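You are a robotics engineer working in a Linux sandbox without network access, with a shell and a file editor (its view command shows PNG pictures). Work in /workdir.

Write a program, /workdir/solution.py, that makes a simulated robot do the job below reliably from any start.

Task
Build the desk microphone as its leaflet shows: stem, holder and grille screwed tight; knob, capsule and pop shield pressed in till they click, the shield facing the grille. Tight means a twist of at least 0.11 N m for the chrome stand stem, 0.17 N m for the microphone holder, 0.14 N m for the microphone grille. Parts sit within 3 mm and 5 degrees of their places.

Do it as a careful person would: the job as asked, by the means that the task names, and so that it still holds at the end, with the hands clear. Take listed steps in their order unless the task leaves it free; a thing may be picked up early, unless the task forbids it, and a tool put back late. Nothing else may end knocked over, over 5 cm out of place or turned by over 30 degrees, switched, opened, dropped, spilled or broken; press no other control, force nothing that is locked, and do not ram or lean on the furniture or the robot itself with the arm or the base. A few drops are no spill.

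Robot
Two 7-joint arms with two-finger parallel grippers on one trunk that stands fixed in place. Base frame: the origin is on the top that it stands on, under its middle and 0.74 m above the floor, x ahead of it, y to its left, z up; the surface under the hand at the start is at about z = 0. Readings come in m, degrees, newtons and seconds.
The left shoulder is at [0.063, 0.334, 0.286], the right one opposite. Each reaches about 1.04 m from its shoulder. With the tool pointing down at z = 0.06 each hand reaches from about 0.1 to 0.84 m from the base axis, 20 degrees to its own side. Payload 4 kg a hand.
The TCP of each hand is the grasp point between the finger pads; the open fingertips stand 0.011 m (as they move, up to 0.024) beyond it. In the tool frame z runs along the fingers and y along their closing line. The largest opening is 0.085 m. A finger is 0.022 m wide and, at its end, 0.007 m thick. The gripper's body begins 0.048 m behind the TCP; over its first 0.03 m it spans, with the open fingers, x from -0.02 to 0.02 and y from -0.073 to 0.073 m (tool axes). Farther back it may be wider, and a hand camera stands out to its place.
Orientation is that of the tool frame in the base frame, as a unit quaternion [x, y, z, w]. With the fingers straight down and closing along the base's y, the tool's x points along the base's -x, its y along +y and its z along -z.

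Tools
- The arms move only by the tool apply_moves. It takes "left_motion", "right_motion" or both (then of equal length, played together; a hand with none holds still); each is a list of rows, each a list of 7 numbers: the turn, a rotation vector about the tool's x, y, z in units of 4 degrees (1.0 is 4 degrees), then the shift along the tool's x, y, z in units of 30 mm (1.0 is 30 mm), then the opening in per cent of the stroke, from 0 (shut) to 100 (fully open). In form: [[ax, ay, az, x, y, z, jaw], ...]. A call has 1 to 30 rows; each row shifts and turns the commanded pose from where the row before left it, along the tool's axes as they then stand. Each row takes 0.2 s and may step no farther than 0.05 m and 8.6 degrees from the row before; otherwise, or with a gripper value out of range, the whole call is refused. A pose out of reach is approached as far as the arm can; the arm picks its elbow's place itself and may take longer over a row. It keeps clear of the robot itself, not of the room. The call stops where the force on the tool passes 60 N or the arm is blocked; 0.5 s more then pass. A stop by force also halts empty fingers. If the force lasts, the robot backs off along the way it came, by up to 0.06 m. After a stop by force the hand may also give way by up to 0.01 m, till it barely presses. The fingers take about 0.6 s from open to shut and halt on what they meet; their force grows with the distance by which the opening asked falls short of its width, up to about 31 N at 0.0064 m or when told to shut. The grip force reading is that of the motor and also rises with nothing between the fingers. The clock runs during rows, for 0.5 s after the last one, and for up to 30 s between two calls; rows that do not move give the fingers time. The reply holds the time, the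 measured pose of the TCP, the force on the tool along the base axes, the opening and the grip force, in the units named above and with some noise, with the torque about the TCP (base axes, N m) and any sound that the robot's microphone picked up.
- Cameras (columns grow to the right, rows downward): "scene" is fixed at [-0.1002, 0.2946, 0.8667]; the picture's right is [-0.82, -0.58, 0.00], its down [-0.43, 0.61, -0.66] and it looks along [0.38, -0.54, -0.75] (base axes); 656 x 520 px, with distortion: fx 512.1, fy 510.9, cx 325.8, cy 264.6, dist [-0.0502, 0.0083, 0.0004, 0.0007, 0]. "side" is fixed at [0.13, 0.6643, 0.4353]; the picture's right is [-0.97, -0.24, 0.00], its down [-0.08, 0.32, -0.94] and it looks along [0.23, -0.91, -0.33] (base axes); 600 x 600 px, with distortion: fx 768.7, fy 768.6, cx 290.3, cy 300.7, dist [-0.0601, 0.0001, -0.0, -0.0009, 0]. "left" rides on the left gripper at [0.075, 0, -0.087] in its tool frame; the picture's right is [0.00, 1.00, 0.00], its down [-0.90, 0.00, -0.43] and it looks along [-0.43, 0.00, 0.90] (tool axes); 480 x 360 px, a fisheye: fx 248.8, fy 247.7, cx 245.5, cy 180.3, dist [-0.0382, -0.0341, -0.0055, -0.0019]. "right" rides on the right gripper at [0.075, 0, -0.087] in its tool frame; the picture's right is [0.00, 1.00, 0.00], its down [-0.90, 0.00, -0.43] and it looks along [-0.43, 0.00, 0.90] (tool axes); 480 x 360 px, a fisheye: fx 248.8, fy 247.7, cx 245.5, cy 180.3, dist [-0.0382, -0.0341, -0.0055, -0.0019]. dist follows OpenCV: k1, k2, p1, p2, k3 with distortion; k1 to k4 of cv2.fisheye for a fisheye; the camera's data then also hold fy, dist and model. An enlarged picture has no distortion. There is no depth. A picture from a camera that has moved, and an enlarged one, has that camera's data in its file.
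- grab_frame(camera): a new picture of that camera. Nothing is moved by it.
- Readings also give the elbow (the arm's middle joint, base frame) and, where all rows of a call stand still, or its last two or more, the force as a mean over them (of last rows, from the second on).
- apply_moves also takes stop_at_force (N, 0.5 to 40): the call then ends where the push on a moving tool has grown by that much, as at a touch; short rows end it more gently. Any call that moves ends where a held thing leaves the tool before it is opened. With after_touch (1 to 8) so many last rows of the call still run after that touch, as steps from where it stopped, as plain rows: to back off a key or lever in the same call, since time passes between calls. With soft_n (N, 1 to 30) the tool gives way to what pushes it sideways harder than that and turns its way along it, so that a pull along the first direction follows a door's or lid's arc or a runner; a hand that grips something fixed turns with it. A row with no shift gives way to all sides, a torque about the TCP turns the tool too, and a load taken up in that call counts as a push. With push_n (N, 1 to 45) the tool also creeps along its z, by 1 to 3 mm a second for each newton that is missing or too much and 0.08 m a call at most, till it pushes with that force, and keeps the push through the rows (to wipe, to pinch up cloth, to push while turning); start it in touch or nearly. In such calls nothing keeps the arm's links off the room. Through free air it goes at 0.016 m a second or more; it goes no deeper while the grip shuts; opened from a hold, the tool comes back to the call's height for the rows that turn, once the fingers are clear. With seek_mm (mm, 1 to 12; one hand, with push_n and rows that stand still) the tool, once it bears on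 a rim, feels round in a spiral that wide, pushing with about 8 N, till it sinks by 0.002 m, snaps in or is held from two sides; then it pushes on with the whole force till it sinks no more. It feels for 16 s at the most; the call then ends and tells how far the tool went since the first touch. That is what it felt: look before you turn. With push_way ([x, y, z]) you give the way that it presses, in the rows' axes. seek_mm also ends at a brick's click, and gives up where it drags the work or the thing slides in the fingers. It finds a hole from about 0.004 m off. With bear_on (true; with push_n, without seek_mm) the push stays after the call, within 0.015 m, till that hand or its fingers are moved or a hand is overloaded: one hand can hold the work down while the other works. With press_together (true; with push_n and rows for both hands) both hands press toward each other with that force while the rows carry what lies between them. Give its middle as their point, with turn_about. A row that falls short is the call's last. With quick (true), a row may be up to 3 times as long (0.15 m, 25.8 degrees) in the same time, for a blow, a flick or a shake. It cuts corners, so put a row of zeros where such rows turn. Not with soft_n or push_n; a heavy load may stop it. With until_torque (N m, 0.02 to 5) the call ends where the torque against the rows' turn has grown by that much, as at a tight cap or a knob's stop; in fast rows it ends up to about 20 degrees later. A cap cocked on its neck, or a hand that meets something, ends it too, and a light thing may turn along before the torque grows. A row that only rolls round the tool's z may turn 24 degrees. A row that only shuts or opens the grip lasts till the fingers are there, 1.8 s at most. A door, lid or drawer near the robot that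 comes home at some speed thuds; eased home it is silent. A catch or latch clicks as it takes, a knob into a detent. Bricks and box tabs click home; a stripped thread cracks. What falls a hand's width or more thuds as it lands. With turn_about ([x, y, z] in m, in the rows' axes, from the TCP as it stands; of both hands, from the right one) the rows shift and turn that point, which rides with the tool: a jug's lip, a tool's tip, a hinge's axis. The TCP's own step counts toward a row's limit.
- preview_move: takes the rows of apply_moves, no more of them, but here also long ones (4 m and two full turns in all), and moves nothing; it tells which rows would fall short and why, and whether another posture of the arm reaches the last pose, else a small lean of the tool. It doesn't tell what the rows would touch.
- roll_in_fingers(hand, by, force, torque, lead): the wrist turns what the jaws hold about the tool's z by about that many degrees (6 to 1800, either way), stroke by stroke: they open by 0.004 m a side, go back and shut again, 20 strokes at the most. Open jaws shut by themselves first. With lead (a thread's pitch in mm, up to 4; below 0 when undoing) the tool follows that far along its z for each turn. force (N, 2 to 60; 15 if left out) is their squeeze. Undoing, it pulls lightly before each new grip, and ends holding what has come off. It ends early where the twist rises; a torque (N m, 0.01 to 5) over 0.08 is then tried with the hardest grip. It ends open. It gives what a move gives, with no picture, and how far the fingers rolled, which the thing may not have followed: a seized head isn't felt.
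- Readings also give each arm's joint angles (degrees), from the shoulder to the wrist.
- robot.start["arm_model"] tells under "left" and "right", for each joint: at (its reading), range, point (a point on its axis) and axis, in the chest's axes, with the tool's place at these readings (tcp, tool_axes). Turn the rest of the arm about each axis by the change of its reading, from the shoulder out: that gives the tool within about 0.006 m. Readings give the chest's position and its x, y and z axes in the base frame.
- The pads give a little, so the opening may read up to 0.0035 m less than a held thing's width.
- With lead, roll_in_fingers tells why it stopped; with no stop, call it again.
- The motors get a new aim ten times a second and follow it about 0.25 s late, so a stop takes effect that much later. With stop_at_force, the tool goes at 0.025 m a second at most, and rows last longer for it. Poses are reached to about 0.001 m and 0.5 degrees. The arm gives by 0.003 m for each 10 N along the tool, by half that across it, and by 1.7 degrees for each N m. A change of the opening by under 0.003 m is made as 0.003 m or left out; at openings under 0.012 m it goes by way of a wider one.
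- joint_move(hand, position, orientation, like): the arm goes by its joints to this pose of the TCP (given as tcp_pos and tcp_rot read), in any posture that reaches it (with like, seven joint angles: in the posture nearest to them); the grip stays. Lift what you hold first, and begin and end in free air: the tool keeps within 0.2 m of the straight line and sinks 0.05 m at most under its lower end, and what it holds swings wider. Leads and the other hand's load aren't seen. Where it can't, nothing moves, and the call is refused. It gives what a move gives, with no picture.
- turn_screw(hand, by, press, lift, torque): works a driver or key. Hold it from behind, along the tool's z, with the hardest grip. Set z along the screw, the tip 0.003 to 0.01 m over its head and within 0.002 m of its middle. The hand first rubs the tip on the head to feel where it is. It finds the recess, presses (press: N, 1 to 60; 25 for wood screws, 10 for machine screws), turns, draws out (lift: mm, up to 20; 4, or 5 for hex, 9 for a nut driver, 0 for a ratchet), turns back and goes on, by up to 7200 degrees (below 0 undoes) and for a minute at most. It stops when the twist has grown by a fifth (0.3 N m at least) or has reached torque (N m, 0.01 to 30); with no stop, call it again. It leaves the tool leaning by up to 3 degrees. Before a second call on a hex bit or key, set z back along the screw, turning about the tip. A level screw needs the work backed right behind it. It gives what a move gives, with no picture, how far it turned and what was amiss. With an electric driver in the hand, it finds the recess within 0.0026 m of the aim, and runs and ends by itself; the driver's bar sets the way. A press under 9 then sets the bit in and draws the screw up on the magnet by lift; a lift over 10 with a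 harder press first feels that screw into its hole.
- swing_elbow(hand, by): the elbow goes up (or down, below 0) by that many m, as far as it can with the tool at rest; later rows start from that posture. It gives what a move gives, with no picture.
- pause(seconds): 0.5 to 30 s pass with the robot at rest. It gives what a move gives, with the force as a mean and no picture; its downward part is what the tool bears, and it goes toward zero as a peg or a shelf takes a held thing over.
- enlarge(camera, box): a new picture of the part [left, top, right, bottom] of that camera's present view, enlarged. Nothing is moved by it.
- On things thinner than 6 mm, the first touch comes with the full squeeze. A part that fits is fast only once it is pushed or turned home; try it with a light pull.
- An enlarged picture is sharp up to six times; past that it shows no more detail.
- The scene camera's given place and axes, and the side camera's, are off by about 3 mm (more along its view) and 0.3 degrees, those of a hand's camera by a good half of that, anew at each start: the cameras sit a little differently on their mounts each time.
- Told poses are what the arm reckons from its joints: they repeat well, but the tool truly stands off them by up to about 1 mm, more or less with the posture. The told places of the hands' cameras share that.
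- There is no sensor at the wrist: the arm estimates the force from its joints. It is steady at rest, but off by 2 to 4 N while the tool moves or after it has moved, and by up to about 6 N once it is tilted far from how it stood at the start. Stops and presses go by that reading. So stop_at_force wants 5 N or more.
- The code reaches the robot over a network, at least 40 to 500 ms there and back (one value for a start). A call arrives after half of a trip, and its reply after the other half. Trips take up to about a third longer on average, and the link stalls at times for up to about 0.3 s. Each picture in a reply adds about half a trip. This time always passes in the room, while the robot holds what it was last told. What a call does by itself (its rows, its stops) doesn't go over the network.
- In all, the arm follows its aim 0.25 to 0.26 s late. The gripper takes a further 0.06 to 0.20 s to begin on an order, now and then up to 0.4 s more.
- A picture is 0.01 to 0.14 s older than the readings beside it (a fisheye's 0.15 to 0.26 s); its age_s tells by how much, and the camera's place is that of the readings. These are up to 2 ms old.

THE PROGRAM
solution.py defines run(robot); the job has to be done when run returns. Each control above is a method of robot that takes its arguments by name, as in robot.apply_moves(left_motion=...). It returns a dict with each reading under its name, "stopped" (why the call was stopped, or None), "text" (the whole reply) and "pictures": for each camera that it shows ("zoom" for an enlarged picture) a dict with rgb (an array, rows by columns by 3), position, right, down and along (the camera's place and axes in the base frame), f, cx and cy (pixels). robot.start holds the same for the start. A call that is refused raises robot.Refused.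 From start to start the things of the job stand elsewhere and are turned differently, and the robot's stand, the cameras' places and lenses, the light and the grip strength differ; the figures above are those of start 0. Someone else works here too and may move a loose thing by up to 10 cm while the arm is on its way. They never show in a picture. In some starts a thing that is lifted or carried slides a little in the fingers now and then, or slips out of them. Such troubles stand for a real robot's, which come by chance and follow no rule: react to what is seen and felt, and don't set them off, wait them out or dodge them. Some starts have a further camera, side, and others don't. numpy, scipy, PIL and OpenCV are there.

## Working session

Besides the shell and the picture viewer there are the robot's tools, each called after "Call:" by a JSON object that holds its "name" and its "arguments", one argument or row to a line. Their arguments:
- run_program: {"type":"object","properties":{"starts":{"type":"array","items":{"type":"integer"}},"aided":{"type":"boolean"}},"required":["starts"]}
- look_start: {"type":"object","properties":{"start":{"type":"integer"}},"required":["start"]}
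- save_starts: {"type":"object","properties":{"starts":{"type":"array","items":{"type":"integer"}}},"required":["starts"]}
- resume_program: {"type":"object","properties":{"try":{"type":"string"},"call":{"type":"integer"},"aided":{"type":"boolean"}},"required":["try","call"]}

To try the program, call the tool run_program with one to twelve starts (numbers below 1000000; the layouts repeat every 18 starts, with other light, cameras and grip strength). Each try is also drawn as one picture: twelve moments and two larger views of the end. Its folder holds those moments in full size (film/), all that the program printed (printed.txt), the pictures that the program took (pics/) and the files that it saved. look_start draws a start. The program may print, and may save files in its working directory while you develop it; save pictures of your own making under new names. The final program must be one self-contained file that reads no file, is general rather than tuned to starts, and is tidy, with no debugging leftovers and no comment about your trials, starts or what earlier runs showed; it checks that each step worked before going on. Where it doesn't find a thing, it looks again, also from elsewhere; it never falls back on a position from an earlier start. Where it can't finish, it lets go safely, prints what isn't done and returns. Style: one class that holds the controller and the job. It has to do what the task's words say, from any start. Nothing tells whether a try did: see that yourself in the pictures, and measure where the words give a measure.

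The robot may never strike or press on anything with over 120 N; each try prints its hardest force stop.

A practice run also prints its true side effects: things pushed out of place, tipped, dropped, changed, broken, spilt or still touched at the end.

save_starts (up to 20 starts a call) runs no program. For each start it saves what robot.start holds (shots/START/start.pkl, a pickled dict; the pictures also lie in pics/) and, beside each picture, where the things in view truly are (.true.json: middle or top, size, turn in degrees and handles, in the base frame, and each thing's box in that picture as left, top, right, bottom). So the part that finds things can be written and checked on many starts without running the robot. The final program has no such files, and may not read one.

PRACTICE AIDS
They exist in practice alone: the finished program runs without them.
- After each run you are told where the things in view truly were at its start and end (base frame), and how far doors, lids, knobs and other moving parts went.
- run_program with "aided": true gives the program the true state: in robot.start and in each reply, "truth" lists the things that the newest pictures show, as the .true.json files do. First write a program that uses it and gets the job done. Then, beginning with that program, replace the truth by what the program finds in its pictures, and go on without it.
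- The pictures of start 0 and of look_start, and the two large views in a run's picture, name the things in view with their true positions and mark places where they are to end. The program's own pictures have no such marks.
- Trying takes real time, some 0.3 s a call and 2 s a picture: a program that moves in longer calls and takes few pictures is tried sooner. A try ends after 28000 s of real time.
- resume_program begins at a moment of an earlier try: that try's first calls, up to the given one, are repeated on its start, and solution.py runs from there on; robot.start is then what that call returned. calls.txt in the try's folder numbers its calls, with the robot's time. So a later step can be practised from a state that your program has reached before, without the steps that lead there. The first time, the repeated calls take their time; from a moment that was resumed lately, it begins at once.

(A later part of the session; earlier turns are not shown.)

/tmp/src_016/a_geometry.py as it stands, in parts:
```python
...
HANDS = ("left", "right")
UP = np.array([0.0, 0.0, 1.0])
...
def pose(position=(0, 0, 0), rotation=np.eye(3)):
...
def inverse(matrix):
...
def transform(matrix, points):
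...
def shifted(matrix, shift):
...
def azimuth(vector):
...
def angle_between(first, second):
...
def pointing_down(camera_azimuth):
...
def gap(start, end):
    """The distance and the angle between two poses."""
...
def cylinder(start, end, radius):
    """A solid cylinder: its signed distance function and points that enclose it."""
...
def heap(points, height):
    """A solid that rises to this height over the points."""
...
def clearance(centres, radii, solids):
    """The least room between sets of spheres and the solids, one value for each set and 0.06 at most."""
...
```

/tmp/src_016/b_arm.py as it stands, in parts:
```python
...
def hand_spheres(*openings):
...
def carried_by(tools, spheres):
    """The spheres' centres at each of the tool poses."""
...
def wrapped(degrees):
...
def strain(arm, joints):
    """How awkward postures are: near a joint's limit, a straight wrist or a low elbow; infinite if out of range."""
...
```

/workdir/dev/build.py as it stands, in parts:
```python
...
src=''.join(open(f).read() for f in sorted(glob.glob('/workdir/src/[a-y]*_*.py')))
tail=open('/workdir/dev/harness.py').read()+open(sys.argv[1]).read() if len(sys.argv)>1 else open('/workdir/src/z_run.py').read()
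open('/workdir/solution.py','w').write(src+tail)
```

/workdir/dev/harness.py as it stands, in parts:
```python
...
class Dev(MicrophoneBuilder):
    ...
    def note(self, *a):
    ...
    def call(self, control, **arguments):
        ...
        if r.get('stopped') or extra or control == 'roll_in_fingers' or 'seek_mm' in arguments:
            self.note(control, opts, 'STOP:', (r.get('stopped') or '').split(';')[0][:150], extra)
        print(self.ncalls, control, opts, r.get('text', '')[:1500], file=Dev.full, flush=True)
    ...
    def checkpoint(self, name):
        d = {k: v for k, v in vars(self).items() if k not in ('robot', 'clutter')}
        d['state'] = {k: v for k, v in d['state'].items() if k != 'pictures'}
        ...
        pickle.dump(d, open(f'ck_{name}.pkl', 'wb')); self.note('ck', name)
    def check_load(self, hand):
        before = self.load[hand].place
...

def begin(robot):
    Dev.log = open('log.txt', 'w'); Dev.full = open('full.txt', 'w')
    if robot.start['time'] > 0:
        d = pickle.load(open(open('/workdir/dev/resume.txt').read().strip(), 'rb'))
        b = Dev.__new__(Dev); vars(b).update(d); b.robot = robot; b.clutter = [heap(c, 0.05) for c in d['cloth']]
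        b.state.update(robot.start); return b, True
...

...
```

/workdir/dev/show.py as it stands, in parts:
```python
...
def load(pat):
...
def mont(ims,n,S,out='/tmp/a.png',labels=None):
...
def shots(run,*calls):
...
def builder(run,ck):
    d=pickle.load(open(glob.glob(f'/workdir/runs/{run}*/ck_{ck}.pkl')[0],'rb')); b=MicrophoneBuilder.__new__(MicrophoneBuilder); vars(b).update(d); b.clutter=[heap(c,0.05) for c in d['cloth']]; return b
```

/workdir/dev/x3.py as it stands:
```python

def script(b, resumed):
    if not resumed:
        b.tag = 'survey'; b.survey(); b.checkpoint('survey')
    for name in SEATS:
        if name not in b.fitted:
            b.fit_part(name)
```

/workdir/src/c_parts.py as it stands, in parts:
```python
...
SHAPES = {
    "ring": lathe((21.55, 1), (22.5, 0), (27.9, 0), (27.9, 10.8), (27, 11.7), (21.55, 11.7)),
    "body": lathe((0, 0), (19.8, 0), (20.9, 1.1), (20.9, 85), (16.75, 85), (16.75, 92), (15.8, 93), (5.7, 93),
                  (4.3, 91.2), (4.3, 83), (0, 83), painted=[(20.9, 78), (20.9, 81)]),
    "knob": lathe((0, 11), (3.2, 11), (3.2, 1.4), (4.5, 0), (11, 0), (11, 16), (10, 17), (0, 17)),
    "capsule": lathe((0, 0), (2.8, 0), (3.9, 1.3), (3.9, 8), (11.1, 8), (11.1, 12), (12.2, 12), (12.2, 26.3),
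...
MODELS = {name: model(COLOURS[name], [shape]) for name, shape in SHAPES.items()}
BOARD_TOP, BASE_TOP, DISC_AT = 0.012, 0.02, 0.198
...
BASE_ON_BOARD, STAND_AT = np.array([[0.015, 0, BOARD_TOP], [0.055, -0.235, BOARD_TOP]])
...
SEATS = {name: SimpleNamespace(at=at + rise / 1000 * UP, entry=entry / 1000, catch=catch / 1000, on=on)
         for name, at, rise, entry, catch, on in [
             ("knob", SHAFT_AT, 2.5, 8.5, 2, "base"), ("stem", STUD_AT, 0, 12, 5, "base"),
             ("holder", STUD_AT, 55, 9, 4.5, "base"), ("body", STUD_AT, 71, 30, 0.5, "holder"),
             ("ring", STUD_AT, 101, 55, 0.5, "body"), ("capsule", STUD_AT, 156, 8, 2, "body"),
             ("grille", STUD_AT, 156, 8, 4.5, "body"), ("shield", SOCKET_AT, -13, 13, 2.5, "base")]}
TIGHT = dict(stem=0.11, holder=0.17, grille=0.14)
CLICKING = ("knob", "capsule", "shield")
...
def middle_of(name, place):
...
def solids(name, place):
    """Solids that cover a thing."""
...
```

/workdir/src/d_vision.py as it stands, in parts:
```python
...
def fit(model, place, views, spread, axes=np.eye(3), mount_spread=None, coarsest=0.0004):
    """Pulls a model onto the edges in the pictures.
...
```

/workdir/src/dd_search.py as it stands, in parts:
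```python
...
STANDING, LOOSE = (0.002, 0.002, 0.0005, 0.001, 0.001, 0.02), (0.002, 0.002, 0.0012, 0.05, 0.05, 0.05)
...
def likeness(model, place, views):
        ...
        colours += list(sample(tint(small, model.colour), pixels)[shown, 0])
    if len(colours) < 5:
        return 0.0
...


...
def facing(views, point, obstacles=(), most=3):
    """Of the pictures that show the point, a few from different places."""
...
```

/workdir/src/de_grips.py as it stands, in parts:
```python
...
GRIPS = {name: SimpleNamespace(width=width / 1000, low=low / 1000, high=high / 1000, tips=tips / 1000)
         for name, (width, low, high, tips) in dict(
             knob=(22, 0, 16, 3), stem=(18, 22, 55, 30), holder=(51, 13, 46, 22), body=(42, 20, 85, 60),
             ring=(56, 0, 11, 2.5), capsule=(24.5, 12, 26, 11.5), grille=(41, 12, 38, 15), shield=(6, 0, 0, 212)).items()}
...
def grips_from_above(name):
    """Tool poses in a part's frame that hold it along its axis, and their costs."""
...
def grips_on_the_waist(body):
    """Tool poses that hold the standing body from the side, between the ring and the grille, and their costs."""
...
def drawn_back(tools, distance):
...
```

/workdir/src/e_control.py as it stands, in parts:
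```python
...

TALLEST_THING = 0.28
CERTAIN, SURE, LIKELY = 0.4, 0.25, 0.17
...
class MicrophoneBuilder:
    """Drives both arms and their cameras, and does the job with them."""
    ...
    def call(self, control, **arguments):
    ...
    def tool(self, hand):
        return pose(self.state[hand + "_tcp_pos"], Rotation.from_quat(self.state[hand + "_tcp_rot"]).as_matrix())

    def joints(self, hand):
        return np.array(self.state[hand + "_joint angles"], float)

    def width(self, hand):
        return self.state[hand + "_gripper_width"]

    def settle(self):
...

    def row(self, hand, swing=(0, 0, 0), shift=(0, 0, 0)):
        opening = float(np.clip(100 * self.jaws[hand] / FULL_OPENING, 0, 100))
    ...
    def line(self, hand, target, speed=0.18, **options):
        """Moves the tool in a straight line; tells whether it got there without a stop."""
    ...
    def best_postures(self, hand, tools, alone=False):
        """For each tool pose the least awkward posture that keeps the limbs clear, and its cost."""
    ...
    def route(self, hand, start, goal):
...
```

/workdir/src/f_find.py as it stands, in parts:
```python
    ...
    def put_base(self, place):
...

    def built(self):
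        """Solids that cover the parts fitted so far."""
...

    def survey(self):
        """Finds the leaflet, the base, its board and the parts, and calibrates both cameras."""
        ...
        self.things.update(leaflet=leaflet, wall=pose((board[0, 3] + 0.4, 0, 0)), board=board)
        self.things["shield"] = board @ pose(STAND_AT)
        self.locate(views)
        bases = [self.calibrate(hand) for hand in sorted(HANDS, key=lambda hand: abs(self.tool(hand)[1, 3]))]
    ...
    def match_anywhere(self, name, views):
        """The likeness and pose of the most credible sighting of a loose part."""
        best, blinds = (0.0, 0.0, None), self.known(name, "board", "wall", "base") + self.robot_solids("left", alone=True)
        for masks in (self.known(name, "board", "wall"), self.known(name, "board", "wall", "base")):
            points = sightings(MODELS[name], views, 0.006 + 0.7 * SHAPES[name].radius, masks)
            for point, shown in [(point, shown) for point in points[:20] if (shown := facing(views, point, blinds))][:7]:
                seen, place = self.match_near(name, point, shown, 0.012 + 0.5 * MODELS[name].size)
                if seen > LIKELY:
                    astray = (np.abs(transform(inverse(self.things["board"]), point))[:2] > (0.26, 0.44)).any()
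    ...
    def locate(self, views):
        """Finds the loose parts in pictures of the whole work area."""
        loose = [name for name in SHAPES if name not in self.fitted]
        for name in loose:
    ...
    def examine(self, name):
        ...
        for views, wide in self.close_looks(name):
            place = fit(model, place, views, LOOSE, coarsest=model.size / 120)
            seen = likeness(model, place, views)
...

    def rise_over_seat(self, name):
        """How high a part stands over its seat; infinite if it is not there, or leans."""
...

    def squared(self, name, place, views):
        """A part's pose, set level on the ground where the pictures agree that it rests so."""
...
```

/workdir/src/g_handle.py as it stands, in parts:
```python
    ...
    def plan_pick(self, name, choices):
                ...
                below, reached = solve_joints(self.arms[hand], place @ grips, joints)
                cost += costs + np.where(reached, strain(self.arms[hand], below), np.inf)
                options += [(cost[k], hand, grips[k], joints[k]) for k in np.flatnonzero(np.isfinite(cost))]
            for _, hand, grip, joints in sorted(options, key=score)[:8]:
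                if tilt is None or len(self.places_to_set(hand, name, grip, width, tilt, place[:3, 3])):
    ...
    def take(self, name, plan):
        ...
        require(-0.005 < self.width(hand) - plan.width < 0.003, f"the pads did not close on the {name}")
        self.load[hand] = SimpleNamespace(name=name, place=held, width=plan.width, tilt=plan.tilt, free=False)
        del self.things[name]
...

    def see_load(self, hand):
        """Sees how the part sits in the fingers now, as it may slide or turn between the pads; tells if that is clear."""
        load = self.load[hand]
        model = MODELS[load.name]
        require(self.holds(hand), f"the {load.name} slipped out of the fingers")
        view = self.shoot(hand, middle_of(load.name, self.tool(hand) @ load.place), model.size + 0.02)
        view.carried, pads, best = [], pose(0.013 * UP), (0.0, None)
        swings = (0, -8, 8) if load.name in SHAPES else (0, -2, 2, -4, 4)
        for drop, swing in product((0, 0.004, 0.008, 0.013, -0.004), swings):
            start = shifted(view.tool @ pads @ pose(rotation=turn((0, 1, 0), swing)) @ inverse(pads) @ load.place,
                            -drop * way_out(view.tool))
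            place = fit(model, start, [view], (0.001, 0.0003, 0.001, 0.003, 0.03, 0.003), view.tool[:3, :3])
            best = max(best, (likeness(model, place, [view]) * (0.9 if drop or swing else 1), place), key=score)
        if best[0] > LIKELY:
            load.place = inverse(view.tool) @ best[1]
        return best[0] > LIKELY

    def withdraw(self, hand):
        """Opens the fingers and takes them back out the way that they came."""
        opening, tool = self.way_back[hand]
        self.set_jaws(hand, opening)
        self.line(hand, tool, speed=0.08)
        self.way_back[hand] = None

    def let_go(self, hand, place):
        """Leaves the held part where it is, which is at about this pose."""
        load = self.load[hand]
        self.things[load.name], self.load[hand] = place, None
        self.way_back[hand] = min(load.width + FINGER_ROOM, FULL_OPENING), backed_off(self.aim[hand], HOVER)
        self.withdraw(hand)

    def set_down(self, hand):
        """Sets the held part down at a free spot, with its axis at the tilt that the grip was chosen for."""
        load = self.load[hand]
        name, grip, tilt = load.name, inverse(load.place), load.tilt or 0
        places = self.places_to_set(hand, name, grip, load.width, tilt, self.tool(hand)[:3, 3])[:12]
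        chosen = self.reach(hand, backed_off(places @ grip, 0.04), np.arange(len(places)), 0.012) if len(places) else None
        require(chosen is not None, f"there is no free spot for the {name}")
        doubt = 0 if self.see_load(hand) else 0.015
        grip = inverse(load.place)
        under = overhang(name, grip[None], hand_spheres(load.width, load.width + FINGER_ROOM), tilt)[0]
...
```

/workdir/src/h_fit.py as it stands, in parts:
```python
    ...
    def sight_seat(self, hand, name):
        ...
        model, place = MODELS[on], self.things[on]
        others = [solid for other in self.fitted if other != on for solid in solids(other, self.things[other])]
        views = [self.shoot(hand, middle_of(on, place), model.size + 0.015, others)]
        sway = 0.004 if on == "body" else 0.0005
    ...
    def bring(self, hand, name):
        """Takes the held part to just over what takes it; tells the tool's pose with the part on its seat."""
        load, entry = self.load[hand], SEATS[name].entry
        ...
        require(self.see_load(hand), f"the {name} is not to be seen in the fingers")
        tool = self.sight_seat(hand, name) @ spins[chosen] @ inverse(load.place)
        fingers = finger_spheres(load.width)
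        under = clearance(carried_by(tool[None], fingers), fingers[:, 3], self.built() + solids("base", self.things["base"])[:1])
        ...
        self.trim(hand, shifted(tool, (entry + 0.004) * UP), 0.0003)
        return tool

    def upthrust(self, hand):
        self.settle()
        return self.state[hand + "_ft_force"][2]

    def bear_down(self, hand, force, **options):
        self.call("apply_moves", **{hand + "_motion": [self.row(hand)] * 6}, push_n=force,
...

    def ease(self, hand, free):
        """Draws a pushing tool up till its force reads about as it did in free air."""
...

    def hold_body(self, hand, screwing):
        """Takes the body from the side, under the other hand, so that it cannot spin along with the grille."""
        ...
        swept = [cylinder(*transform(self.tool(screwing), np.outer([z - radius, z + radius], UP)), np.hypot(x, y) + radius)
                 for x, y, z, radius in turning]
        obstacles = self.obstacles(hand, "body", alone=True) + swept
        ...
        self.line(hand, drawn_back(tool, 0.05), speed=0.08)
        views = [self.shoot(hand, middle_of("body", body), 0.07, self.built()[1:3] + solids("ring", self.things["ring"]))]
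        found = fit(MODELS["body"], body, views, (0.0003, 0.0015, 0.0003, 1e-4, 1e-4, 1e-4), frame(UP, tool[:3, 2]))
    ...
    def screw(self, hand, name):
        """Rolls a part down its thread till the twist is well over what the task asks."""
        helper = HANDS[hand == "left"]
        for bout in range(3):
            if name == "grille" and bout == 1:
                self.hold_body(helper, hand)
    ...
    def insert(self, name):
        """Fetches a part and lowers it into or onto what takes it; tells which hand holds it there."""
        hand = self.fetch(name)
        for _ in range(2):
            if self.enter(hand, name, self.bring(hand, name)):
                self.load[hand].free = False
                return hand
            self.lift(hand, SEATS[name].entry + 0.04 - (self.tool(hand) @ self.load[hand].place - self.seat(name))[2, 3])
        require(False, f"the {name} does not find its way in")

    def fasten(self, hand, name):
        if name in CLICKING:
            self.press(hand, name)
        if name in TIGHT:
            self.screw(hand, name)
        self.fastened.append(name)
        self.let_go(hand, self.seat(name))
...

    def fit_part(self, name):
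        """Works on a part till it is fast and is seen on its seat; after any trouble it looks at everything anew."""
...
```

```bash
cd /workdir; cat > dev/ed.py <<'E'
def sub(f,a,b,n=1):
    f='/workdir/'+f; s=open(f).read(); assert s.count(a)>=1,(f,a); open(f,'w').write(s.replace(a,b) if n==0 else s.replace(a,b,n))
def cut(f,start,end,new):
    f='/workdir/'+f; s=open(f).read(); i=s.index(start); j=s.index(end,i) if end else len(s); open(f,'w').write(s[:i]+new+s[j:])
E
python3 - <<'E'
import sys; sys.path.insert(0,'dev')
from ed import *
F='src/f_find.py'; H='src/h_fit.py'; G='src/g_handle.py'
cut(F,'    def built(self):','    def survey','''    def built(self, *ignore):
        """Solids that cover the parts fitted so far."""
        return [solid for name in self.fitted if name not in ignore for solid in solids(name, self.things[name])]

''')
sub(F,'''        self.things["shield"] = board @ pose(STAND_AT)
''','')
sub(F,'''        """The likeness and pose of the most credible sighting of a loose part."""
''','''        """The likeness and pose of the most credible sighting of a loose part."""
        if name == "shield":
            place = self.things["board"] @ pose(STAND_AT)
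            shown = [view for height in (0.04, DISC_AT) for view in facing(views, transform(place, height * UP), most=2)]
            place = fit(MODELS[name], place, shown, (0.003, 0.003, 0.001, 0.03, 0.03, 0.15), coarsest=0.001)
            return likeness(MODELS[name], place, shown), place
''')
sub(F,'loose = [name for name in SHAPES if name not in self.fitted]','loose = [name for name in ("shield", *SHAPES) if name not in self.fitted]')
sub(F,'place = fit(model, place, views, LOOSE, coarsest=model.size / 120)','place = fit(model, place, views, LOOSE, coarsest=max(model.size / 120, 0.0004))')
cut(F,'    def rise_over_seat','    def squared','''    def find_on_seat(self, name):
        """The pose of a part that is on or just over its seat, or None."""
        model, seat, elsewhere = MODELS[name], self.seat(name), self.things.get(name)
        self.things[name] = seat
        for views, _ in self.close_looks(name):
            fits = [fit(model, shifted(seat, rise * UP), views, LOOSE) for rise in np.arange(0, SEATS[name].entry + 0.004, 0.004)]
            seen, place = max(((likeness(model, option, views), option) for option in fits), key=score)
            if seen > SURE:
                self.things[name] = place
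                return place
        del self.things[name]
        self.things.update({} if elsewhere is None else {name: elsewhere})
        return None

''')
sub(H,'''        others = [solid for other in self.fitted if other != on for solid in solids(other, self.things[other])]
        views = [self.shoot(hand, middle_of(on, place), model.size + 0.015, others)]''','''        views = [self.shoot(hand, middle_of(on, place), model.size + 0.015, self.built(on))]''')
sub(H,'''tells the tool's pose with the part on its seat."""''','''tells the pose that it is to have on its seat."""''')
sub(H,'''        tool = self.sight_seat(hand, name) @ spins[chosen] @ inverse(load.place)
''','''        seat = self.sight_seat(hand, name) @ spins[chosen]
        tool = seat @ inverse(load.place)
''')
sub(H,'''0.0003)
        return tool
''','''0.0003)
        return seat
''')
cut(H,'    def ease(','    def hold_body','''    def ease(self, hand):
        """Draws a pushing tool up till its force reads about as it did in free air."""
        for _ in range(4):
            push = self.upthrust(hand) - self.load[hand].thrust
            if push > 4:
                self.call("apply_moves", **{hand + "_motion": [self.row(hand, shift=self.aim[hand][2, :3] * (push - 2) / 2400)]})
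        self.aim[hand] = self.tool(hand)

    def rise(self, hand, seat):
        """How high the held part is over its seat."""
        self.settle()
        return (self.tool(hand) @ self.load[hand].place - seat)[2, 3]

    def enter(self, hand, name, seat):
        """Lowers the held part to where its thread or catch bears it, feeling for the way where it sticks."""
        self.load[hand].thrust, deep = self.upthrust(hand), SEATS[name].catch + 0.0013
        self.line(hand, shifted(self.aim[hand], -(self.rise(hand, seat) + 0.003) * UP), speed=0.012, stop_at_force=5)
        for force in (10, 14):
            if self.rise(hand, seat) > deep and "snap" not in self.heard:
                self.bear_down(hand, force, seek_mm=3)
                self.ease(hand)
        return "snap" in self.heard or self.rise(hand, seat) < deep or (self.see_load(hand) and self.rise(hand, seat) < deep)

    def press(self, hand, name):
        for force in (12, 18, 24, 30, 36):
            if "snap" not in self.heard:
                self.bear_down(hand, force)
        self.ease(hand)
        require("snap" in self.heard, f"the {name} does not click in")

''')
sub(H,'self.built()[1:3] + solids("ring", self.things["ring"]))]','self.built("body"))]')
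cut(H,'        hand = self.fetch(name)\n        for _ in range(2)','    def fasten','''        hand = self.fetch(name)
        self.heard, self.fastened = "", list(self.fitted)
        for _ in range(2):
            seat = self.bring(hand, name)
            if self.enter(hand, name, seat):
                self.load[hand].free = False
                return hand
            self.lift(hand, SEATS[name].entry + 0.04 - self.rise(hand, seat))
        require(False, f"the {name} does not find its way in")

''')
sub(H,'''        if name in TIGHT:
            self.screw(hand, name)
''','''        elif name in TIGHT:
            self.screw(hand, name)
        else:
            self.ease(hand)
''')
sub(H,'''        helper = HANDS[hand == "left"]
''','''        helper = HANDS[hand == "left"]
        self.ease(hand)
''')
cut(H,'    def fit_part',None,'''    def advance(self, name, place):
        """Does what is still to do for a part that was seen at this pose on its seat, or not there at all."""
        rise, fast = np.inf, name in self.fastened
        if place is not None:
            offset = middle_of(name, place) - middle_of(name, self.seat(name))
            if np.hypot(*offset[:2]) < 0.003 + MODELS[name].size / 40 and angle_between(place[:3, 2], UP) < 4:
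                rise = offset[2]
        if fast and rise < 0.0025:
            self.fitted.append(name)
            self.things[name] = self.seat(name)
        elif rise < SEATS[name].catch + 0.002 or (fast and place is not None and name in (*TIGHT, *CLICKING)):
            self.fasten(self.pick(name, [(None, GRIPS[name].width, *grips_from_above(name))]), name)
        else:
            self.fasten(self.insert(name), name)

    def fit_part(self, name):
        """Works on a part till it is fast and is seen on its seat; after any trouble it looks at everything anew."""
        troubled = False
        for attempt in range(10):
            try:
                if troubled:
                    self.empty_hands()
                    self.look_round()
                    troubled = False
                self.advance(name, self.find_on_seat(name) if attempt else None)
            except (RuntimeError, self.robot.Refused) as trouble:
                print(f"Trouble with the {name}: {trouble}.")
                troubled = True
            if name in self.fitted:
                return
        require(False, f"the {name} could not be fitted")
''')
sub(G,'tilt=plan.tilt, free=False)','tilt=plan.tilt, free=False,\n                                          thrust=self.upthrust(hand))')
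sub(H,'''    def upthrust(self, hand):
        self.settle()
        return self.state[hand + "_ft_force"][2]

''','')
sub('src/e_control.py','''    def row(self''','''    def upthrust(self, hand):
        self.settle()
        return self.state[hand + "_ft_force"][2]

    def row(self''')
sub('src/dd_search.py','''    if len(colours) < 5:''','''    if len(colours) < 5:''')
cut('dev/harness.py','    def check_load','def begin','''    def see_load(self, hand):
        before = self.load[hand].place; Dev.best = 0
        r = super().see_load(hand); l = self.load[hand]
        self.note('load', l.name, 'seen %.2f' % Dev.best, 'foot', l.place[:3, 3] * 1000, 'axis', np.degrees(l.place[:2, 2]), 'moved %.2f mm %.1f deg' % (gap(before, l.place)[0] * 1000, gap(before, l.place)[1]), 'w %.1f' % (self.width(hand) * 1000))
        return r
    def examine(self, name):
        self.tag = name; Dev.best = 0; r = super().examine(name)
        self.note('examine', name, r, 'seen %.2f' % Dev.best, *((middle_of(name, self.things[name]) * 1000, 'tilt %.1f' % angle_between(self.things[name][:3, 2], UP)) if name in self.things else ()), '' if r else [d[0] for d in self.decoys])
        return r
    def find_on_seat(self, name):
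        Dev.best = 0; r = super().find_on_seat(name)
        self.note('on seat', name, 'seen %.2f' % Dev.best, *(() if r is None else ((middle_of(name, r) - middle_of(name, self.seat(name))) * 1000, 'tilt %.1f' % angle_between(r[:3, 2], UP), 'yaw %.1f' % wrapped(2 * (azimuth(r[:3, 0]) - azimuth(self.seat(name)[:3, 0]))).__truediv__(2))))
        return r
    def take(self, name, plan):
        self.note('take', name, plan.hand, plan.tilt, 'slant %.0f' % angle_between((self.things[name] @ plan.grip)[:3, 2], -UP), 'w %.0f/%.0f' % (plan.width * 1000, plan.opening * 1000)); super().take(name, plan)
    def set_jaws(self, hand, opening):
        if opening == 0: self.shoot(hand, transform(self.tool(hand), 0.02 * UP), 0.07)
        super().set_jaws(hand, opening)
    def sight_seat(self, hand, name):
        old = self.seat(name); r = super().sight_seat(hand, name); self.note('seat', name, (r - old)[:3, 3] * 1000, 'seen %.2f' % Dev.edges); return r
    def look_round(self, wanted=None):
        self.note('look_round', wanted); self.tag = 'survey'; super().look_round(wanted)
        self.note('found', {n: (middle_of(n, p) * 1000).round().astype(int).tolist() for n, p in self.things.items() if n in SEATS and n not in self.fitted})
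    def off(self, hand):
        return (self.tool(hand) @ self.load[hand].place - self.dev_seat)[:3, 3] * 1000 if self.load[hand] and hasattr(self, 'dev_seat') else ''
    def enter(self, hand, name, seat):
        self.dev_seat, self.hand = seat, hand; self.checkpoint(name + 'over')
        r = super().enter(hand, name, seat); self.note('entered', r, self.off(hand), self.state[hand + '_ft_force']); return r
    def bear_down(self, hand, force, **o):
        before = self.off(hand); super().bear_down(hand, force, **o); self.note('bore', force, before, self.off(hand), self.state[hand + '_ft_force'])
    def hold_body(self, hand, screwing):
        self.checkpoint('hold'); super().hold_body(hand, screwing)
        self.note('holding', self.tool(hand)[:3, 3] * 1000, self.tool(hand)[:3, 2], self.tool(hand)[2, 0], self.state[hand + '_ft_force'], self.width(hand))
    def fit_part(self, name):
        super().fit_part(name); self.checkpoint(name)
    def empty_hands(self):
        self.checkpoint('trouble%d' % self.ncalls); super().empty_hands()

_likeness, _evidence, _require = likeness, evidence, require
def likeness(*a):
    r = _likeness(*a); Dev.best = max(getattr(Dev, 'best', 0), r); return r
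def evidence(*a):
    Dev.edges = _evidence(*a); return Dev.edges
def require(condition, otherwise):
    if not condition and Dev.log: print('   FAILED:', otherwise, file=Dev.log, flush=True)
    _require(condition, otherwise)

''')
sub('dev/harness.py',"if k not in ('robot', 'clutter')}","if k not in ('robot', 'clutter', 'sides')}")
sub('dev/harness.py',"b.robot = robot; ","b.robot = robot; b.sides = cycle((180, 90, 270, 0)); ")
sub('dev/harness.py',"'STOP:', (r.get","r.get('fingers rolled', ''), 'STOP:', (r.get")
sub('dev/show.py',"vars(b).update(d);","vars(b).update({'way_back':dict(left=None,right=None),'decoys':[],'fastened':list(d['fitted']),**d});")
E
cat > /tmp/u8.py <<'E'
# offline: can the helper hold the body in each layout, for either screwing hand?
import sys,time; sys.path.insert(0,'/workdir/dev')
from show import *
import show
T={**pickle.load(open('/tmp/things0.pkl','rb')),**pickle.load(open('/tmp/things1.pkl','rb'))}
class Stop(Exception): pass
done=set()
for s,(things,cloth) in sorted(T.items(),key=lambda x:x[0]%18):
    key=tuple(things['base'][:2,3].round(2))
    out=f'{s%18} {things["base"][:2,3]} '
    for hand in HANDS:
        b=MicrophoneBuilder(SimpleNamespace(start=pickle.load(open(f'/workdir/shots/{s%18}/start.pkl','rb'))))
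        b.things=dict(things); b.clutter=[heap(c,0.05) for c in cloth]; b.fitted=list(SEATS)[:6]; b.things.pop('grille'); b.put_base(b.things['base'])
        helper=HANDS[hand=='left']
        def put(h,tools):
            j,c=b.best_postures(h,np.array(tools),alone=True); k=c.argmin(); t=tools[k]
            b.state[h+'_joint angles']=j[k]; b.state[h+'_tcp_pos']=t[:3,3]; b.state[h+'_tcp_rot']=Rotation.from_matrix(t[:3,:3]).as_quat(); b.aim[h]=t
        put(helper,[pose((0.2,(0.66 if helper=='left' else -0.66),0.4),pointing_down(w)) for w in range(0,360,30)])
        put(hand,b.seat('grille')@grips_from_above('grille')[0][:24]); b.state[hand+'_gripper_width']=0.06; b.state[helper+'_gripper_width']=0.065
        b.set_jaws=lambda *a:None
        def travel(h,target,joints):
            r=b.route(h,b.joints(h),joints)
            if r is None: return False
            raise Stop(f'way {azimuth(target[:3,2]):.0f} dz {target[2,2]:.2f} cam {target[2,0]:.0f} strain {strain(b.arms[h],joints):.1f} n{len(r)}')
        b.travel=travel; t=time.time()
        try: b.hold_body(helper,hand)
        except (Stop,RuntimeError) as e: out+=f'| {helper}: {e} {time.time()-t:.0f}s '
    print(out,flush=True)
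E
python3 /tmp/u8.py
```

```text
0 [ 0.334 -0.149] | right: the right hand finds no way to the body 1s | left: the left hand finds no way to the body 1s 
1 [0.338 0.   ] | right: the right hand finds no way to the body 1s | left: the left hand finds no way to the body 1s 
2 [ 0.333 -0.049] | right: the right hand finds no way to the body 1s | left: the left hand finds no way to the body 1s 
3 [ 0.334 -0.001] | right: the right hand finds no way to the body 1s | left: the left hand finds no way to the body 1s 
4 [ 0.285 -0.001] | right: the right hand finds no way to the body 1s | left: the left hand finds no way to the body 1s 
5 [ 0.286 -0.048] | right: the right hand finds no way to the body 1s | left: the left hand finds no way to the body 1s 
6 [ 0.337 -0.051] | right: the right hand finds no way to the body 1s | left: the left hand finds no way to the body 1s 
7 [ 0.338 -0.002] | right: the right hand finds no way to the body 1s | left: the left hand finds no way to the body 1s 
8 [ 0.333 -0.002] | right: the right hand finds no way to the body 1s | left: the left hand finds no way to the body 1s 
9 [ 0.333 -0.149] | right: the right hand finds no way to the body 1s | left: the left hand finds no way to the body 1s 
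10 [ 0.287 -0.15 ] | right: the right hand finds no way to the body 1s | left: the left hand finds no way to the body 1s 
11 [ 0.337 -0.05 ] | right: the right hand finds no way to the body 1s | left: the left hand finds no way to the body 1s 
12 [0.282 0.049] | right: the right hand finds no way to the body 1s | left: the left hand finds no way to the body 1s 
13 [ 0.335 -0.051] | right: the right hand finds no way to the body 1s | left: the left hand finds no way to the body 1s 
14 [0.286 0.   ] | right: the right hand finds no way to the body 1s | left: the left hand finds no way to the body 1s 
15 [ 0.337 -0.001] | right: the right hand finds no way to the body 1s | left: the left hand finds no way to the body 1s 
16 [ 0.335 -0.001] | right: the right hand finds no way to the body 1s | left: the left hand finds no way to the body 1s 
17 [0.332 0.05 ] | right: the right hand finds no way to the body 1s | left: the left hand finds no way to the body 1s 
```

```bash
cd /workdir; cat > /tmp/u9.py <<'E'
import sys,time; sys.path.insert(0,'/workdir/dev')
from show import *
b=builder('016_start6','grilleover'); print(b.arms['left'].low,b.arms['left'].high)
body=b.things['body']; tools,costs=grips_on_the_waist(body); spheres=hand_spheres(0.065,0.042)
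top=b.seat('grille')@grips_from_above('grille')[0][0]
swept=[cylinder(*transform(top, np.outer([z - radius, z + radius], UP)), np.hypot(x, y) + radius) for x,y,z,radius in hand_spheres(0.053)]
print('swept', clearance(carried_by(tools[:6],spheres),spheres[:,3],swept))
for n in b.things:
    if n!='body': print(n,clearance(carried_by(tools[27*6:28*6],spheres),spheres[:,3],solids(n,b.things[n])))
for hand in HANDS:
  for d in (0,0.07,0.13):
    j,c=b.best_postures(hand,drawn_back(tools,d),alone=True)
    print(hand,d); 
    for k in np.flatnonzero(np.isfinite(c))[::3]: print('  ',k//6*10,k%6,'%.1f'%c[k],j[k].round()) if d==0 else None
    print(sorted({k//6*10 for k in np.flatnonzero(np.isfinite(c))}))
E
python3 /tmp/u9.py | sed 's/np.int64//g'
```

```text
[-175. -126. -175.    2. -175. -117. -175.] [175. 126. 175. 145. 175. 117. 175.]
swept [ 0.001  0.001  0.001  0.001 -0.006 -0.   ]
base [0.06  0.038 0.06  0.057 0.06  0.06 ]
leaflet [0.06 0.06 0.06 0.06 0.06 0.06]
wall [0.06 0.06 0.06 0.06 0.06 0.06]
board [0.06 0.05 0.06 0.06 0.06 0.06]
knob [0.06 0.06 0.06 0.06 0.06 0.06]
shield [0.06 0.06 0.06 0.06 0.06 0.06]
stem [0.058 0.058 0.059 0.059 0.057 0.057]
holder [0.019 0.019 0.02  0.02  0.019 0.019]
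ring [0.009 0.009 0.008 0.008 0.007 0.007]
capsule [0.016 0.016 0.015 0.015 0.015 0.015]
left 0
   10 0 1.6 [  95.   63.    0.  105. -105.  -93.   11.]
   10 3 1.3 [ 94.  57.   0. 108.  74.  86.  15.]
   20 0 0.8 [  93.   65.    0.   95. -111.  -98.   18.]
   20 3 0.6 [92. 60.  0. 97. 66. 91. 22.]
   30 4 1.7 [  89.   57.    0.   88. -123.  -92.   30.]
   230 3 1.2 [ 16.  60.   0.  95. -65.  92. -23.]
   240 0 0.7 [ 14.  64.   0. 104. 106. -94. -12.]
   240 3 0.3 [ 14.  58.   0. 106. -72.  87. -16.]
   250 0 0.7 [ 12.  63.   0. 114.  98. -90.  -3.]
   250 3 0.3 [ 12.  56.   0. 116. -81.  83.  -8.]
   260 0 0.7 [ 11.  63.   0. 124.  89. -90.   7.]
   260 3 0.4 [ 12.  55.   0. 126. -92.  82.   2.]
   270 0 0.7 [ 13.  65.   0. 133.  78. -94.  18.]
   270 3 0.4 [  13.   57.    0.  136. -105.   85.   12.]
   280 0 1.5 [ -12.   80.  -35.  141. -117.   68. -134.]
[(10), (20), (30), (230), (240), (250), (260), (270), (280)]
left 0.07
[(10), (20), (230), (240), (250), (260), (270)]
left 0.13
[(10), (20), (30), (230), (240), (250), (260), (270), (340)]
right 0
   80 0 1.8 [-38.  81. -35. 142.  85. -50.  36.]
   90 1 1.5 [-36.  75. -35. 133. -77.  51.  12.]
   120 0 1.0 [-23.  71. -35. 105. 137. -71. -28.]
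   120 3 0.6 [  1.  57.   0. 108. -60.  89. -13.]
   130 2 1.6 [  5.  59.   0.  99. 126. -95. -18.]
   130 5 0.5 [  5.  53.   0. 101. -52.  89. -21.]
   290 0 1.2 [  90.   77.   35.   69.   25.  108. -134.]
   290 3 0.6 [ 90.  72.  35.  71.  22. 104.  46.]
   300 2 1.0 [  78.   65.    0.   80. -136. -108.   24.]
   300 5 0.2 [ 77.  59.   0.  82.  42. 103.  26.]
   310 2 0.7 [  82.   62.    0.   89. -131. -102.   22.]
   310 5 0.2 [81. 56.  0. 91. 47. 96. 24.]
   320 2 0.6 [  86.   59.    0.   98. -126.  -95.   18.]
   320 5 0.2 [ 85.  54.   0. 100.  52.  90.  21.]
   330 2 0.6 [  90.   57.    0.  108. -121.  -90.   13.]
   330 5 0.2 [ 88.  51.   0. 109.  58.  84.  17.]
[(80), (90), (110), (120), (130), (280), (290), (300), (310), (320), (330)]
right 0.07
[(10), (80), (90), (100), (110), (120), (130), (290), (320), (330)]
right 0.13
[(10), (80), (90), (100), (110), (120), (130), (330), (340)]
```

```bash
cd /workdir; python3 - <<'E'
import sys; sys.path.insert(0,'dev')
from ed import *
H='src/h_fit.py'
sub(H,"for x, y, z, radius in turning]","for x, y, z, radius in turning if radius]")
E
python3 /tmp/u8.py
```

```text
0 [ 0.334 -0.149] | right: way 130 dz -0.28 cam -1 strain 0.2 n2 1s | left: way -100 dz 0.00 cam -1 strain 0.0 n2 1s 
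1 [0.338 0.   ] | right: way 130 dz -0.28 cam -1 strain 0.0 n2 1s | left: way -90 dz 0.00 cam -1 strain 0.0 n2 1s 
2 [ 0.333 -0.049] | right: way 130 dz -0.28 cam -1 strain 0.0 n2 1s | left: way -100 dz 0.00 cam -1 strain 0.0 n2 1s 
3 [ 0.334 -0.001] | right: way 130 dz -0.28 cam -1 strain 0.0 n2 1s | left: way -90 dz 0.00 cam -1 strain 0.0 n2 1s 
4 [ 0.285 -0.001] | right: way 130 dz -0.14 cam -1 strain 0.0 n2 1s | left: way -100 dz 0.00 cam -1 strain 0.0 n2 1s 
5 [ 0.286 -0.048] | right: the right hand finds no way to the body 1s | left: way -100 dz 0.00 cam -1 strain 0.0 n2 1s 
6 [ 0.337 -0.051] | right: way 130 dz -0.28 cam -1 strain 0.0 n2 1s | left: way -100 dz 0.00 cam -1 strain 0.0 n2 1s 
7 [ 0.338 -0.002] | right: way 130 dz -0.14 cam -1 strain 0.2 n2 1s | left: way -90 dz 0.00 cam -1 strain 0.0 n2 1s 
8 [ 0.333 -0.002] | right: way 130 dz -0.28 cam -1 strain 0.0 n2 1s | left: way -90 dz 0.00 cam -1 strain 0.0 n2 1s 
9 [ 0.333 -0.149] | right: the right hand finds no way to the body 3s | left: way -100 dz 0.00 cam -1 strain 0.0 n2 1s 
10 [ 0.287 -0.15 ] | right: the right hand finds no way to the body 1s | left: way -120 dz 0.00 cam -1 strain 0.0 n2 1s 
11 [ 0.337 -0.05 ] | right: way 130 dz -0.28 cam -1 strain 0.0 n2 1s | left: way -90 dz 0.00 cam -1 strain 0.0 n2 1s 
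12 [0.282 0.049] | right: way 130 dz -0.28 cam -1 strain 0.0 n2 1s | left: way -100 dz 0.00 cam -1 strain 0.0 n2 1s 
13 [ 0.335 -0.051] | right: way 130 dz -0.14 cam 1 strain 0.3 n2 1s | left: way -100 dz 0.00 cam -1 strain 0.0 n2 1s 
14 [0.286 0.   ] | right: the right hand finds no way to the body 1s | left: way -100 dz 0.00 cam -1 strain 0.0 n2 1s 
15 [ 0.337 -0.001] | right: way 130 dz -0.28 cam -1 strain 0.0 n2 1s | left: way -100 dz 0.00 cam -1 strain 0.0 n2 1s 
16 [ 0.335 -0.001] | right: way 130 dz -0.14 cam -1 strain 0.1 n2 1s | left: way -90 dz 0.00 cam -1 strain 0.0 n2 1s 
17 [0.332 0.05 ] | right: way 130 dz -0.28 cam -1 strain 0.0 n2 1s | left: way -90 dz 0.00 cam -1 strain 0.0 n2 1s 
```

```bash
cd /workdir; python3 - <<'E'
import sys; sys.path.insert(0,'dev')
from ed import *
sub('src/g_handle.py','''                cost += costs + np.where(reached, strain(self.arms[hand], below), np.inf)
''','''                cost += costs + np.where(reached, strain(self.arms[hand], below), np.inf)
                cost += 4 * (name == "grille" and tilt is None and hand == STEADYING_HAND)
''')
sub('src/e_control.py','TALLEST_THING = 0.28','TALLEST_THING, STEADYING_HAND = 0.28, "left"')
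sub('dev/harness.py',"vars(b).update(d);","vars(b).update({'way_back': dict(left=None, right=None), 'decoys': [], 'fastened': list(d['fitted']), **d});")
E
echo /workdir/runs/016_start6/ck_capsule.pkl > dev/resume.txt; python3 dev/build.py dev/x3.py; python3 -m pyflakes solution.py 2>&1 | head
```

```text
python3.13: No module named pyflakes
```

Call:
{"name": "resume_program", "arguments": {
  "try": "016_start6",
  "call": 549
}}

```text
start 6: the program ran to its end; ended at 1621 s after 237 calls; force stops 0; side effects: mic shield is still touched; picture: runs/017_start6/film.png
truly, at the start (base frame, m): teal microphone body middle [0.127, 0.0, 0.021], turned -94.0 degrees; orange channel ring middle [0.129, -0.132, 0.006], turned -17.0 degrees; chrome stand stem middle [0.21, 0.145, 0.021], turned 31.0 degrees; microphone holder middle [0.25, 0.242, 0.035], turned -126.0 degrees; gold capsule middle [0.314, -0.211, 0.026], turned -19.0 degrees; microphone grille middle [0.309, -0.325, 0.033], turned 166.0 degrees; orange gain knob middle [0.258, -0.262, 0.021], turned 45.0 degrees; pop shield middle [0.377, -0.282, 0.129], turned -90.0 degrees; microphone leaflet middle [0.594, -0.062, 0.133], turned -89.0 degrees; microphone base middle [0.335, -0.05, 0.028], turned -90.0 degrees; microphone board middle [0.32, -0.05, 0.013], turned -90.0 degrees
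truly, at the end (base frame, m): teal microphone body middle [0.335, -0.05, 0.15], turned -179.0 degrees; orange channel ring middle [0.335, -0.05, 0.139], turned 57.0 degrees; chrome stand stem middle [0.335, -0.05, 0.064], turned 59.0 degrees; microphone holder middle [0.335, -0.05, 0.11], turned 167.0 degrees; gold capsule middle [0.335, -0.05, 0.202], turned -29.0 degrees; microphone grille middle [0.335, -0.05, 0.214], turned 26.0 degrees; orange gain knob middle [0.295, -0.102, 0.043], turned 88.0 degrees; pop shield middle [0.277, -0.061, 0.225], turned 90.0 degrees; microphone base middle [0.335, -0.05, 0.028], turned -91.0 degrees; microphone board middle [0.32, -0.05, 0.013], turned -90.0 degrees; microphone leaflet middle [0.594, -0.062, 0.133], turned -89.0 degrees
truly, parts that move: door lever turns from 0 (shut) to 40 (open) degrees: -0 at the start, -0 to -0 on the way, -0 at the end
Trouble with the shield: the shield does not find its way in.
KeyError: 'shield'
```

```bash
cd /workdir; cat runs/017_start6/log.txt | cut -c1-220 | grep -v "^    "; cat > /tmp/v.py <<'E'
import sys; sys.path.insert(0,'/workdir/dev')
from show import *
run=sys.argv[1]; a=sys.argv[2:]
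vs=shots(run)
if len(a)==2 and a[1].startswith('-'): vs=[v for v in vs if int(a[0])<=v.call<=-int(a[1])]
else: vs=[v for v in vs if str(v.call) in a]
n=min(len(vs),4 if len(vs)>6 else 3); mont([v.rgb for v in vs],n,1200//max(n,3),labels=[v.call for v in vs]); print(len(vs))
E
```

```text
[563 1097s] examine grille True seen 0.61 [ 309.79 -326.27   33.16] tilt 88.9 
[571 1124s] take grille right 0 slant 44 w 41/53
[588 1143s] load grille seen 0.76 foot [-17.87   0.2   29.79] axis [40.52  0.01] moved 1.05 mm 0.1 deg w 41.5
[601 1168s] load grille seen 0.77 foot [-17.87   0.17  29.98] axis [40.54  0.02] moved 0.20 mm 0.0 deg w 41.5
[610 1179s] apply_moves {'stop_at_force': 5}  STOP: stopped in row 3 (right hand): the force on the tool changed by as much as was asked []
[630 1218s] examine grille True seen 0.61 [ 250.62 -301.66   38.27] tilt 0.0 
[632 1224s] take grille left None slant 0 w 41/53
[649 1244s] load grille seen 0.70 foot [ 0.13  0.14 35.77] axis [ 1.22 -0.05] moved 1.58 mm 1.0 deg w 42.0
[655 1254s] load grille seen 0.61 foot [ 0.13  0.16 35.49] axis [ 1.55 -0.07] moved 0.28 mm 0.3 deg w 42.0
[656 1254s] seat grille [ 0.76 -0.15  0.3 ] seen 0.64
[663 1264s] ck grilleover
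[665 1267s] apply_moves {'stop_at_force': 5}  STOP: stopped in row 6 (left hand): the force on the tool changed by as much as was asked []
[666 1268s] entered True [0.24 0.51 5.42] [1.2, -0.6, 0.4]
[667 1319s] roll_in_fingers {'hand': 'left', 'by': 720, 'lead': 2.0, 'force': 15, 'torque': 0.203} 720.0 STOP:  []
[667 1319s] ck hold
[687 1346s] holding [339.4 -55.7 169. ] [-0.62  0.74 -0.27] -0.9624770695425511 [3.3, -1.0, 1.0] 0.0415
[688 1414s] roll_in_fingers {'hand': 'left', 'by': 720, 'lead': 2.0, 'force': 15, 'torque': 0.203} 641.0 STOP: the twist at the wrist rose to the torque asked for []
[703 1440s] on seat grille seen 0.63 [ 0.54 -0.32  0.9 ] tilt 0.1 yaw -0.0
[703 1440s] ck grille
[714 1462s] examine shield True seen 0.63 [ 381.46 -278.9   128.66] tilt 4.5 
[718 1469s] take shield right None slant 5 w 6/18
[729 1482s] load shield seen 0.34 foot [ 17.03   0.51 231.45] axis [-4.87 -0.15] moved 19.05 mm 5.2 deg w 6.0
[735 1496s] load shield seen 0.28 foot [ 15.56   0.53 231.43] axis [-4.14 -0.15] moved 1.47 mm 0.7 deg w 6.0
[736 1496s] seat shield [ 0.15  0.25 -0.31] seen 0.71
[743 1506s] ck shieldover
[745 1509s] apply_moves {'stop_at_force': 5}  STOP: stopped in row 3 (right hand): the force on the tool changed by as much as was asked []
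[747 1528s] apply_moves {'push_n': 10, 'seek_mm': 3}  STOP:  []
[747 1528s] bore 10 [ 0.37  0.36 16.56] [ 1.22  1.39 16.67] [-1.2, -0.6, 6.4]
[753 1551s] apply_moves {'push_n': 14, 'seek_mm': 3}  STOP:  []
[753 1551s] bore 14 [-0.24 -4.47 16.56] [ 1.08 -3.36 16.27] [-1.1, 1.2, 7.3]
[757 1554s] load shield seen 0.26 foot [ 13.42   0.48 231.5 ] axis [-2.75 -0.15] moved 2.15 mm 1.4 deg w 6.0
[757 1554s] entered False [ 0.06 -9.4  16.04] [-0.7, 1.4, 0.4]
[761 1559s] load shield seen 0.32 foot [ 11.5    0.46 231.66] axis [-1.53 -0.15] moved 1.93 mm 1.2 deg w 6.0
[762 1559s] seat shield [-0.07  0.16  0.17] seen 0.71
[769 1569s] ck shieldover
[771 1571s] apply_moves {'stop_at_force': 5}  STOP: stopped in row 3 (right hand): the force on the tool changed by as much as was asked []
[773 1590s] apply_moves {'push_n': 10, 'seek_mm': 3}  STOP:  []
[773 1590s] bore 10 [ 0.17 -0.66 16.33] [ 1.86  0.73 16.25] [-1.3, 0.3, 5.2]
[779 1613s] apply_moves {'push_n': 14, 'seek_mm': 3}  STOP:  []
[779 1613s] bore 14 [ 1.42  0.79 16.17] [ 3.18  0.67 16.17] [-2.8, 0.6, 7.7]
[783 1616s] load shield seen 0.27 foot [  9.62   0.22 231.81] axis [-0.17 -0.12] moved 1.90 mm 1.4 deg w 6.0
[783 1616s] entered False [ 2.68 -1.89 15.97] [-2.1, 2.0, 2.8]
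   FAILED: the shield does not find its way in
[784 1618s] ck trouble784
[786 1621s] Traceback (most recent call last):
  File "solution.py", line 1947, in run
  File "solution.py", line 1958, in script
  File "solution.py", line 1923, in fit_part
  File "solution.py", line 1846, in fit_part
  File "solution.py", line 1925, in empty_hands
  File "solution.py", line 1819, in empty_hands
  File "solution.py", line 1639, in set_down
  File "solution.py", line 1537, in places_to_set
  File "solution.py", line 391, in resting
  File "solution.py", line 385, in depth_below
KeyError: 'shield'
```

```bash
cd /workdir; cat > /tmp/u10.py <<'E'
import sys; sys.path.insert(0,'/workdir/dev')
from show import *
vs=[v for v in shots('017_start6') if v.call>=160-0 and v.call>=705 or v.call in range(680,688)]
print([v.call for v in vs])
mont([v.rgb for v in vs],4,330,labels=[v.call for v in vs])
E
python3 /tmp/u10.py
```

```text
[685, 709, 710, 713, 714, 720, 724, 729, 735, 736, 757, 761, 762, 783]
```

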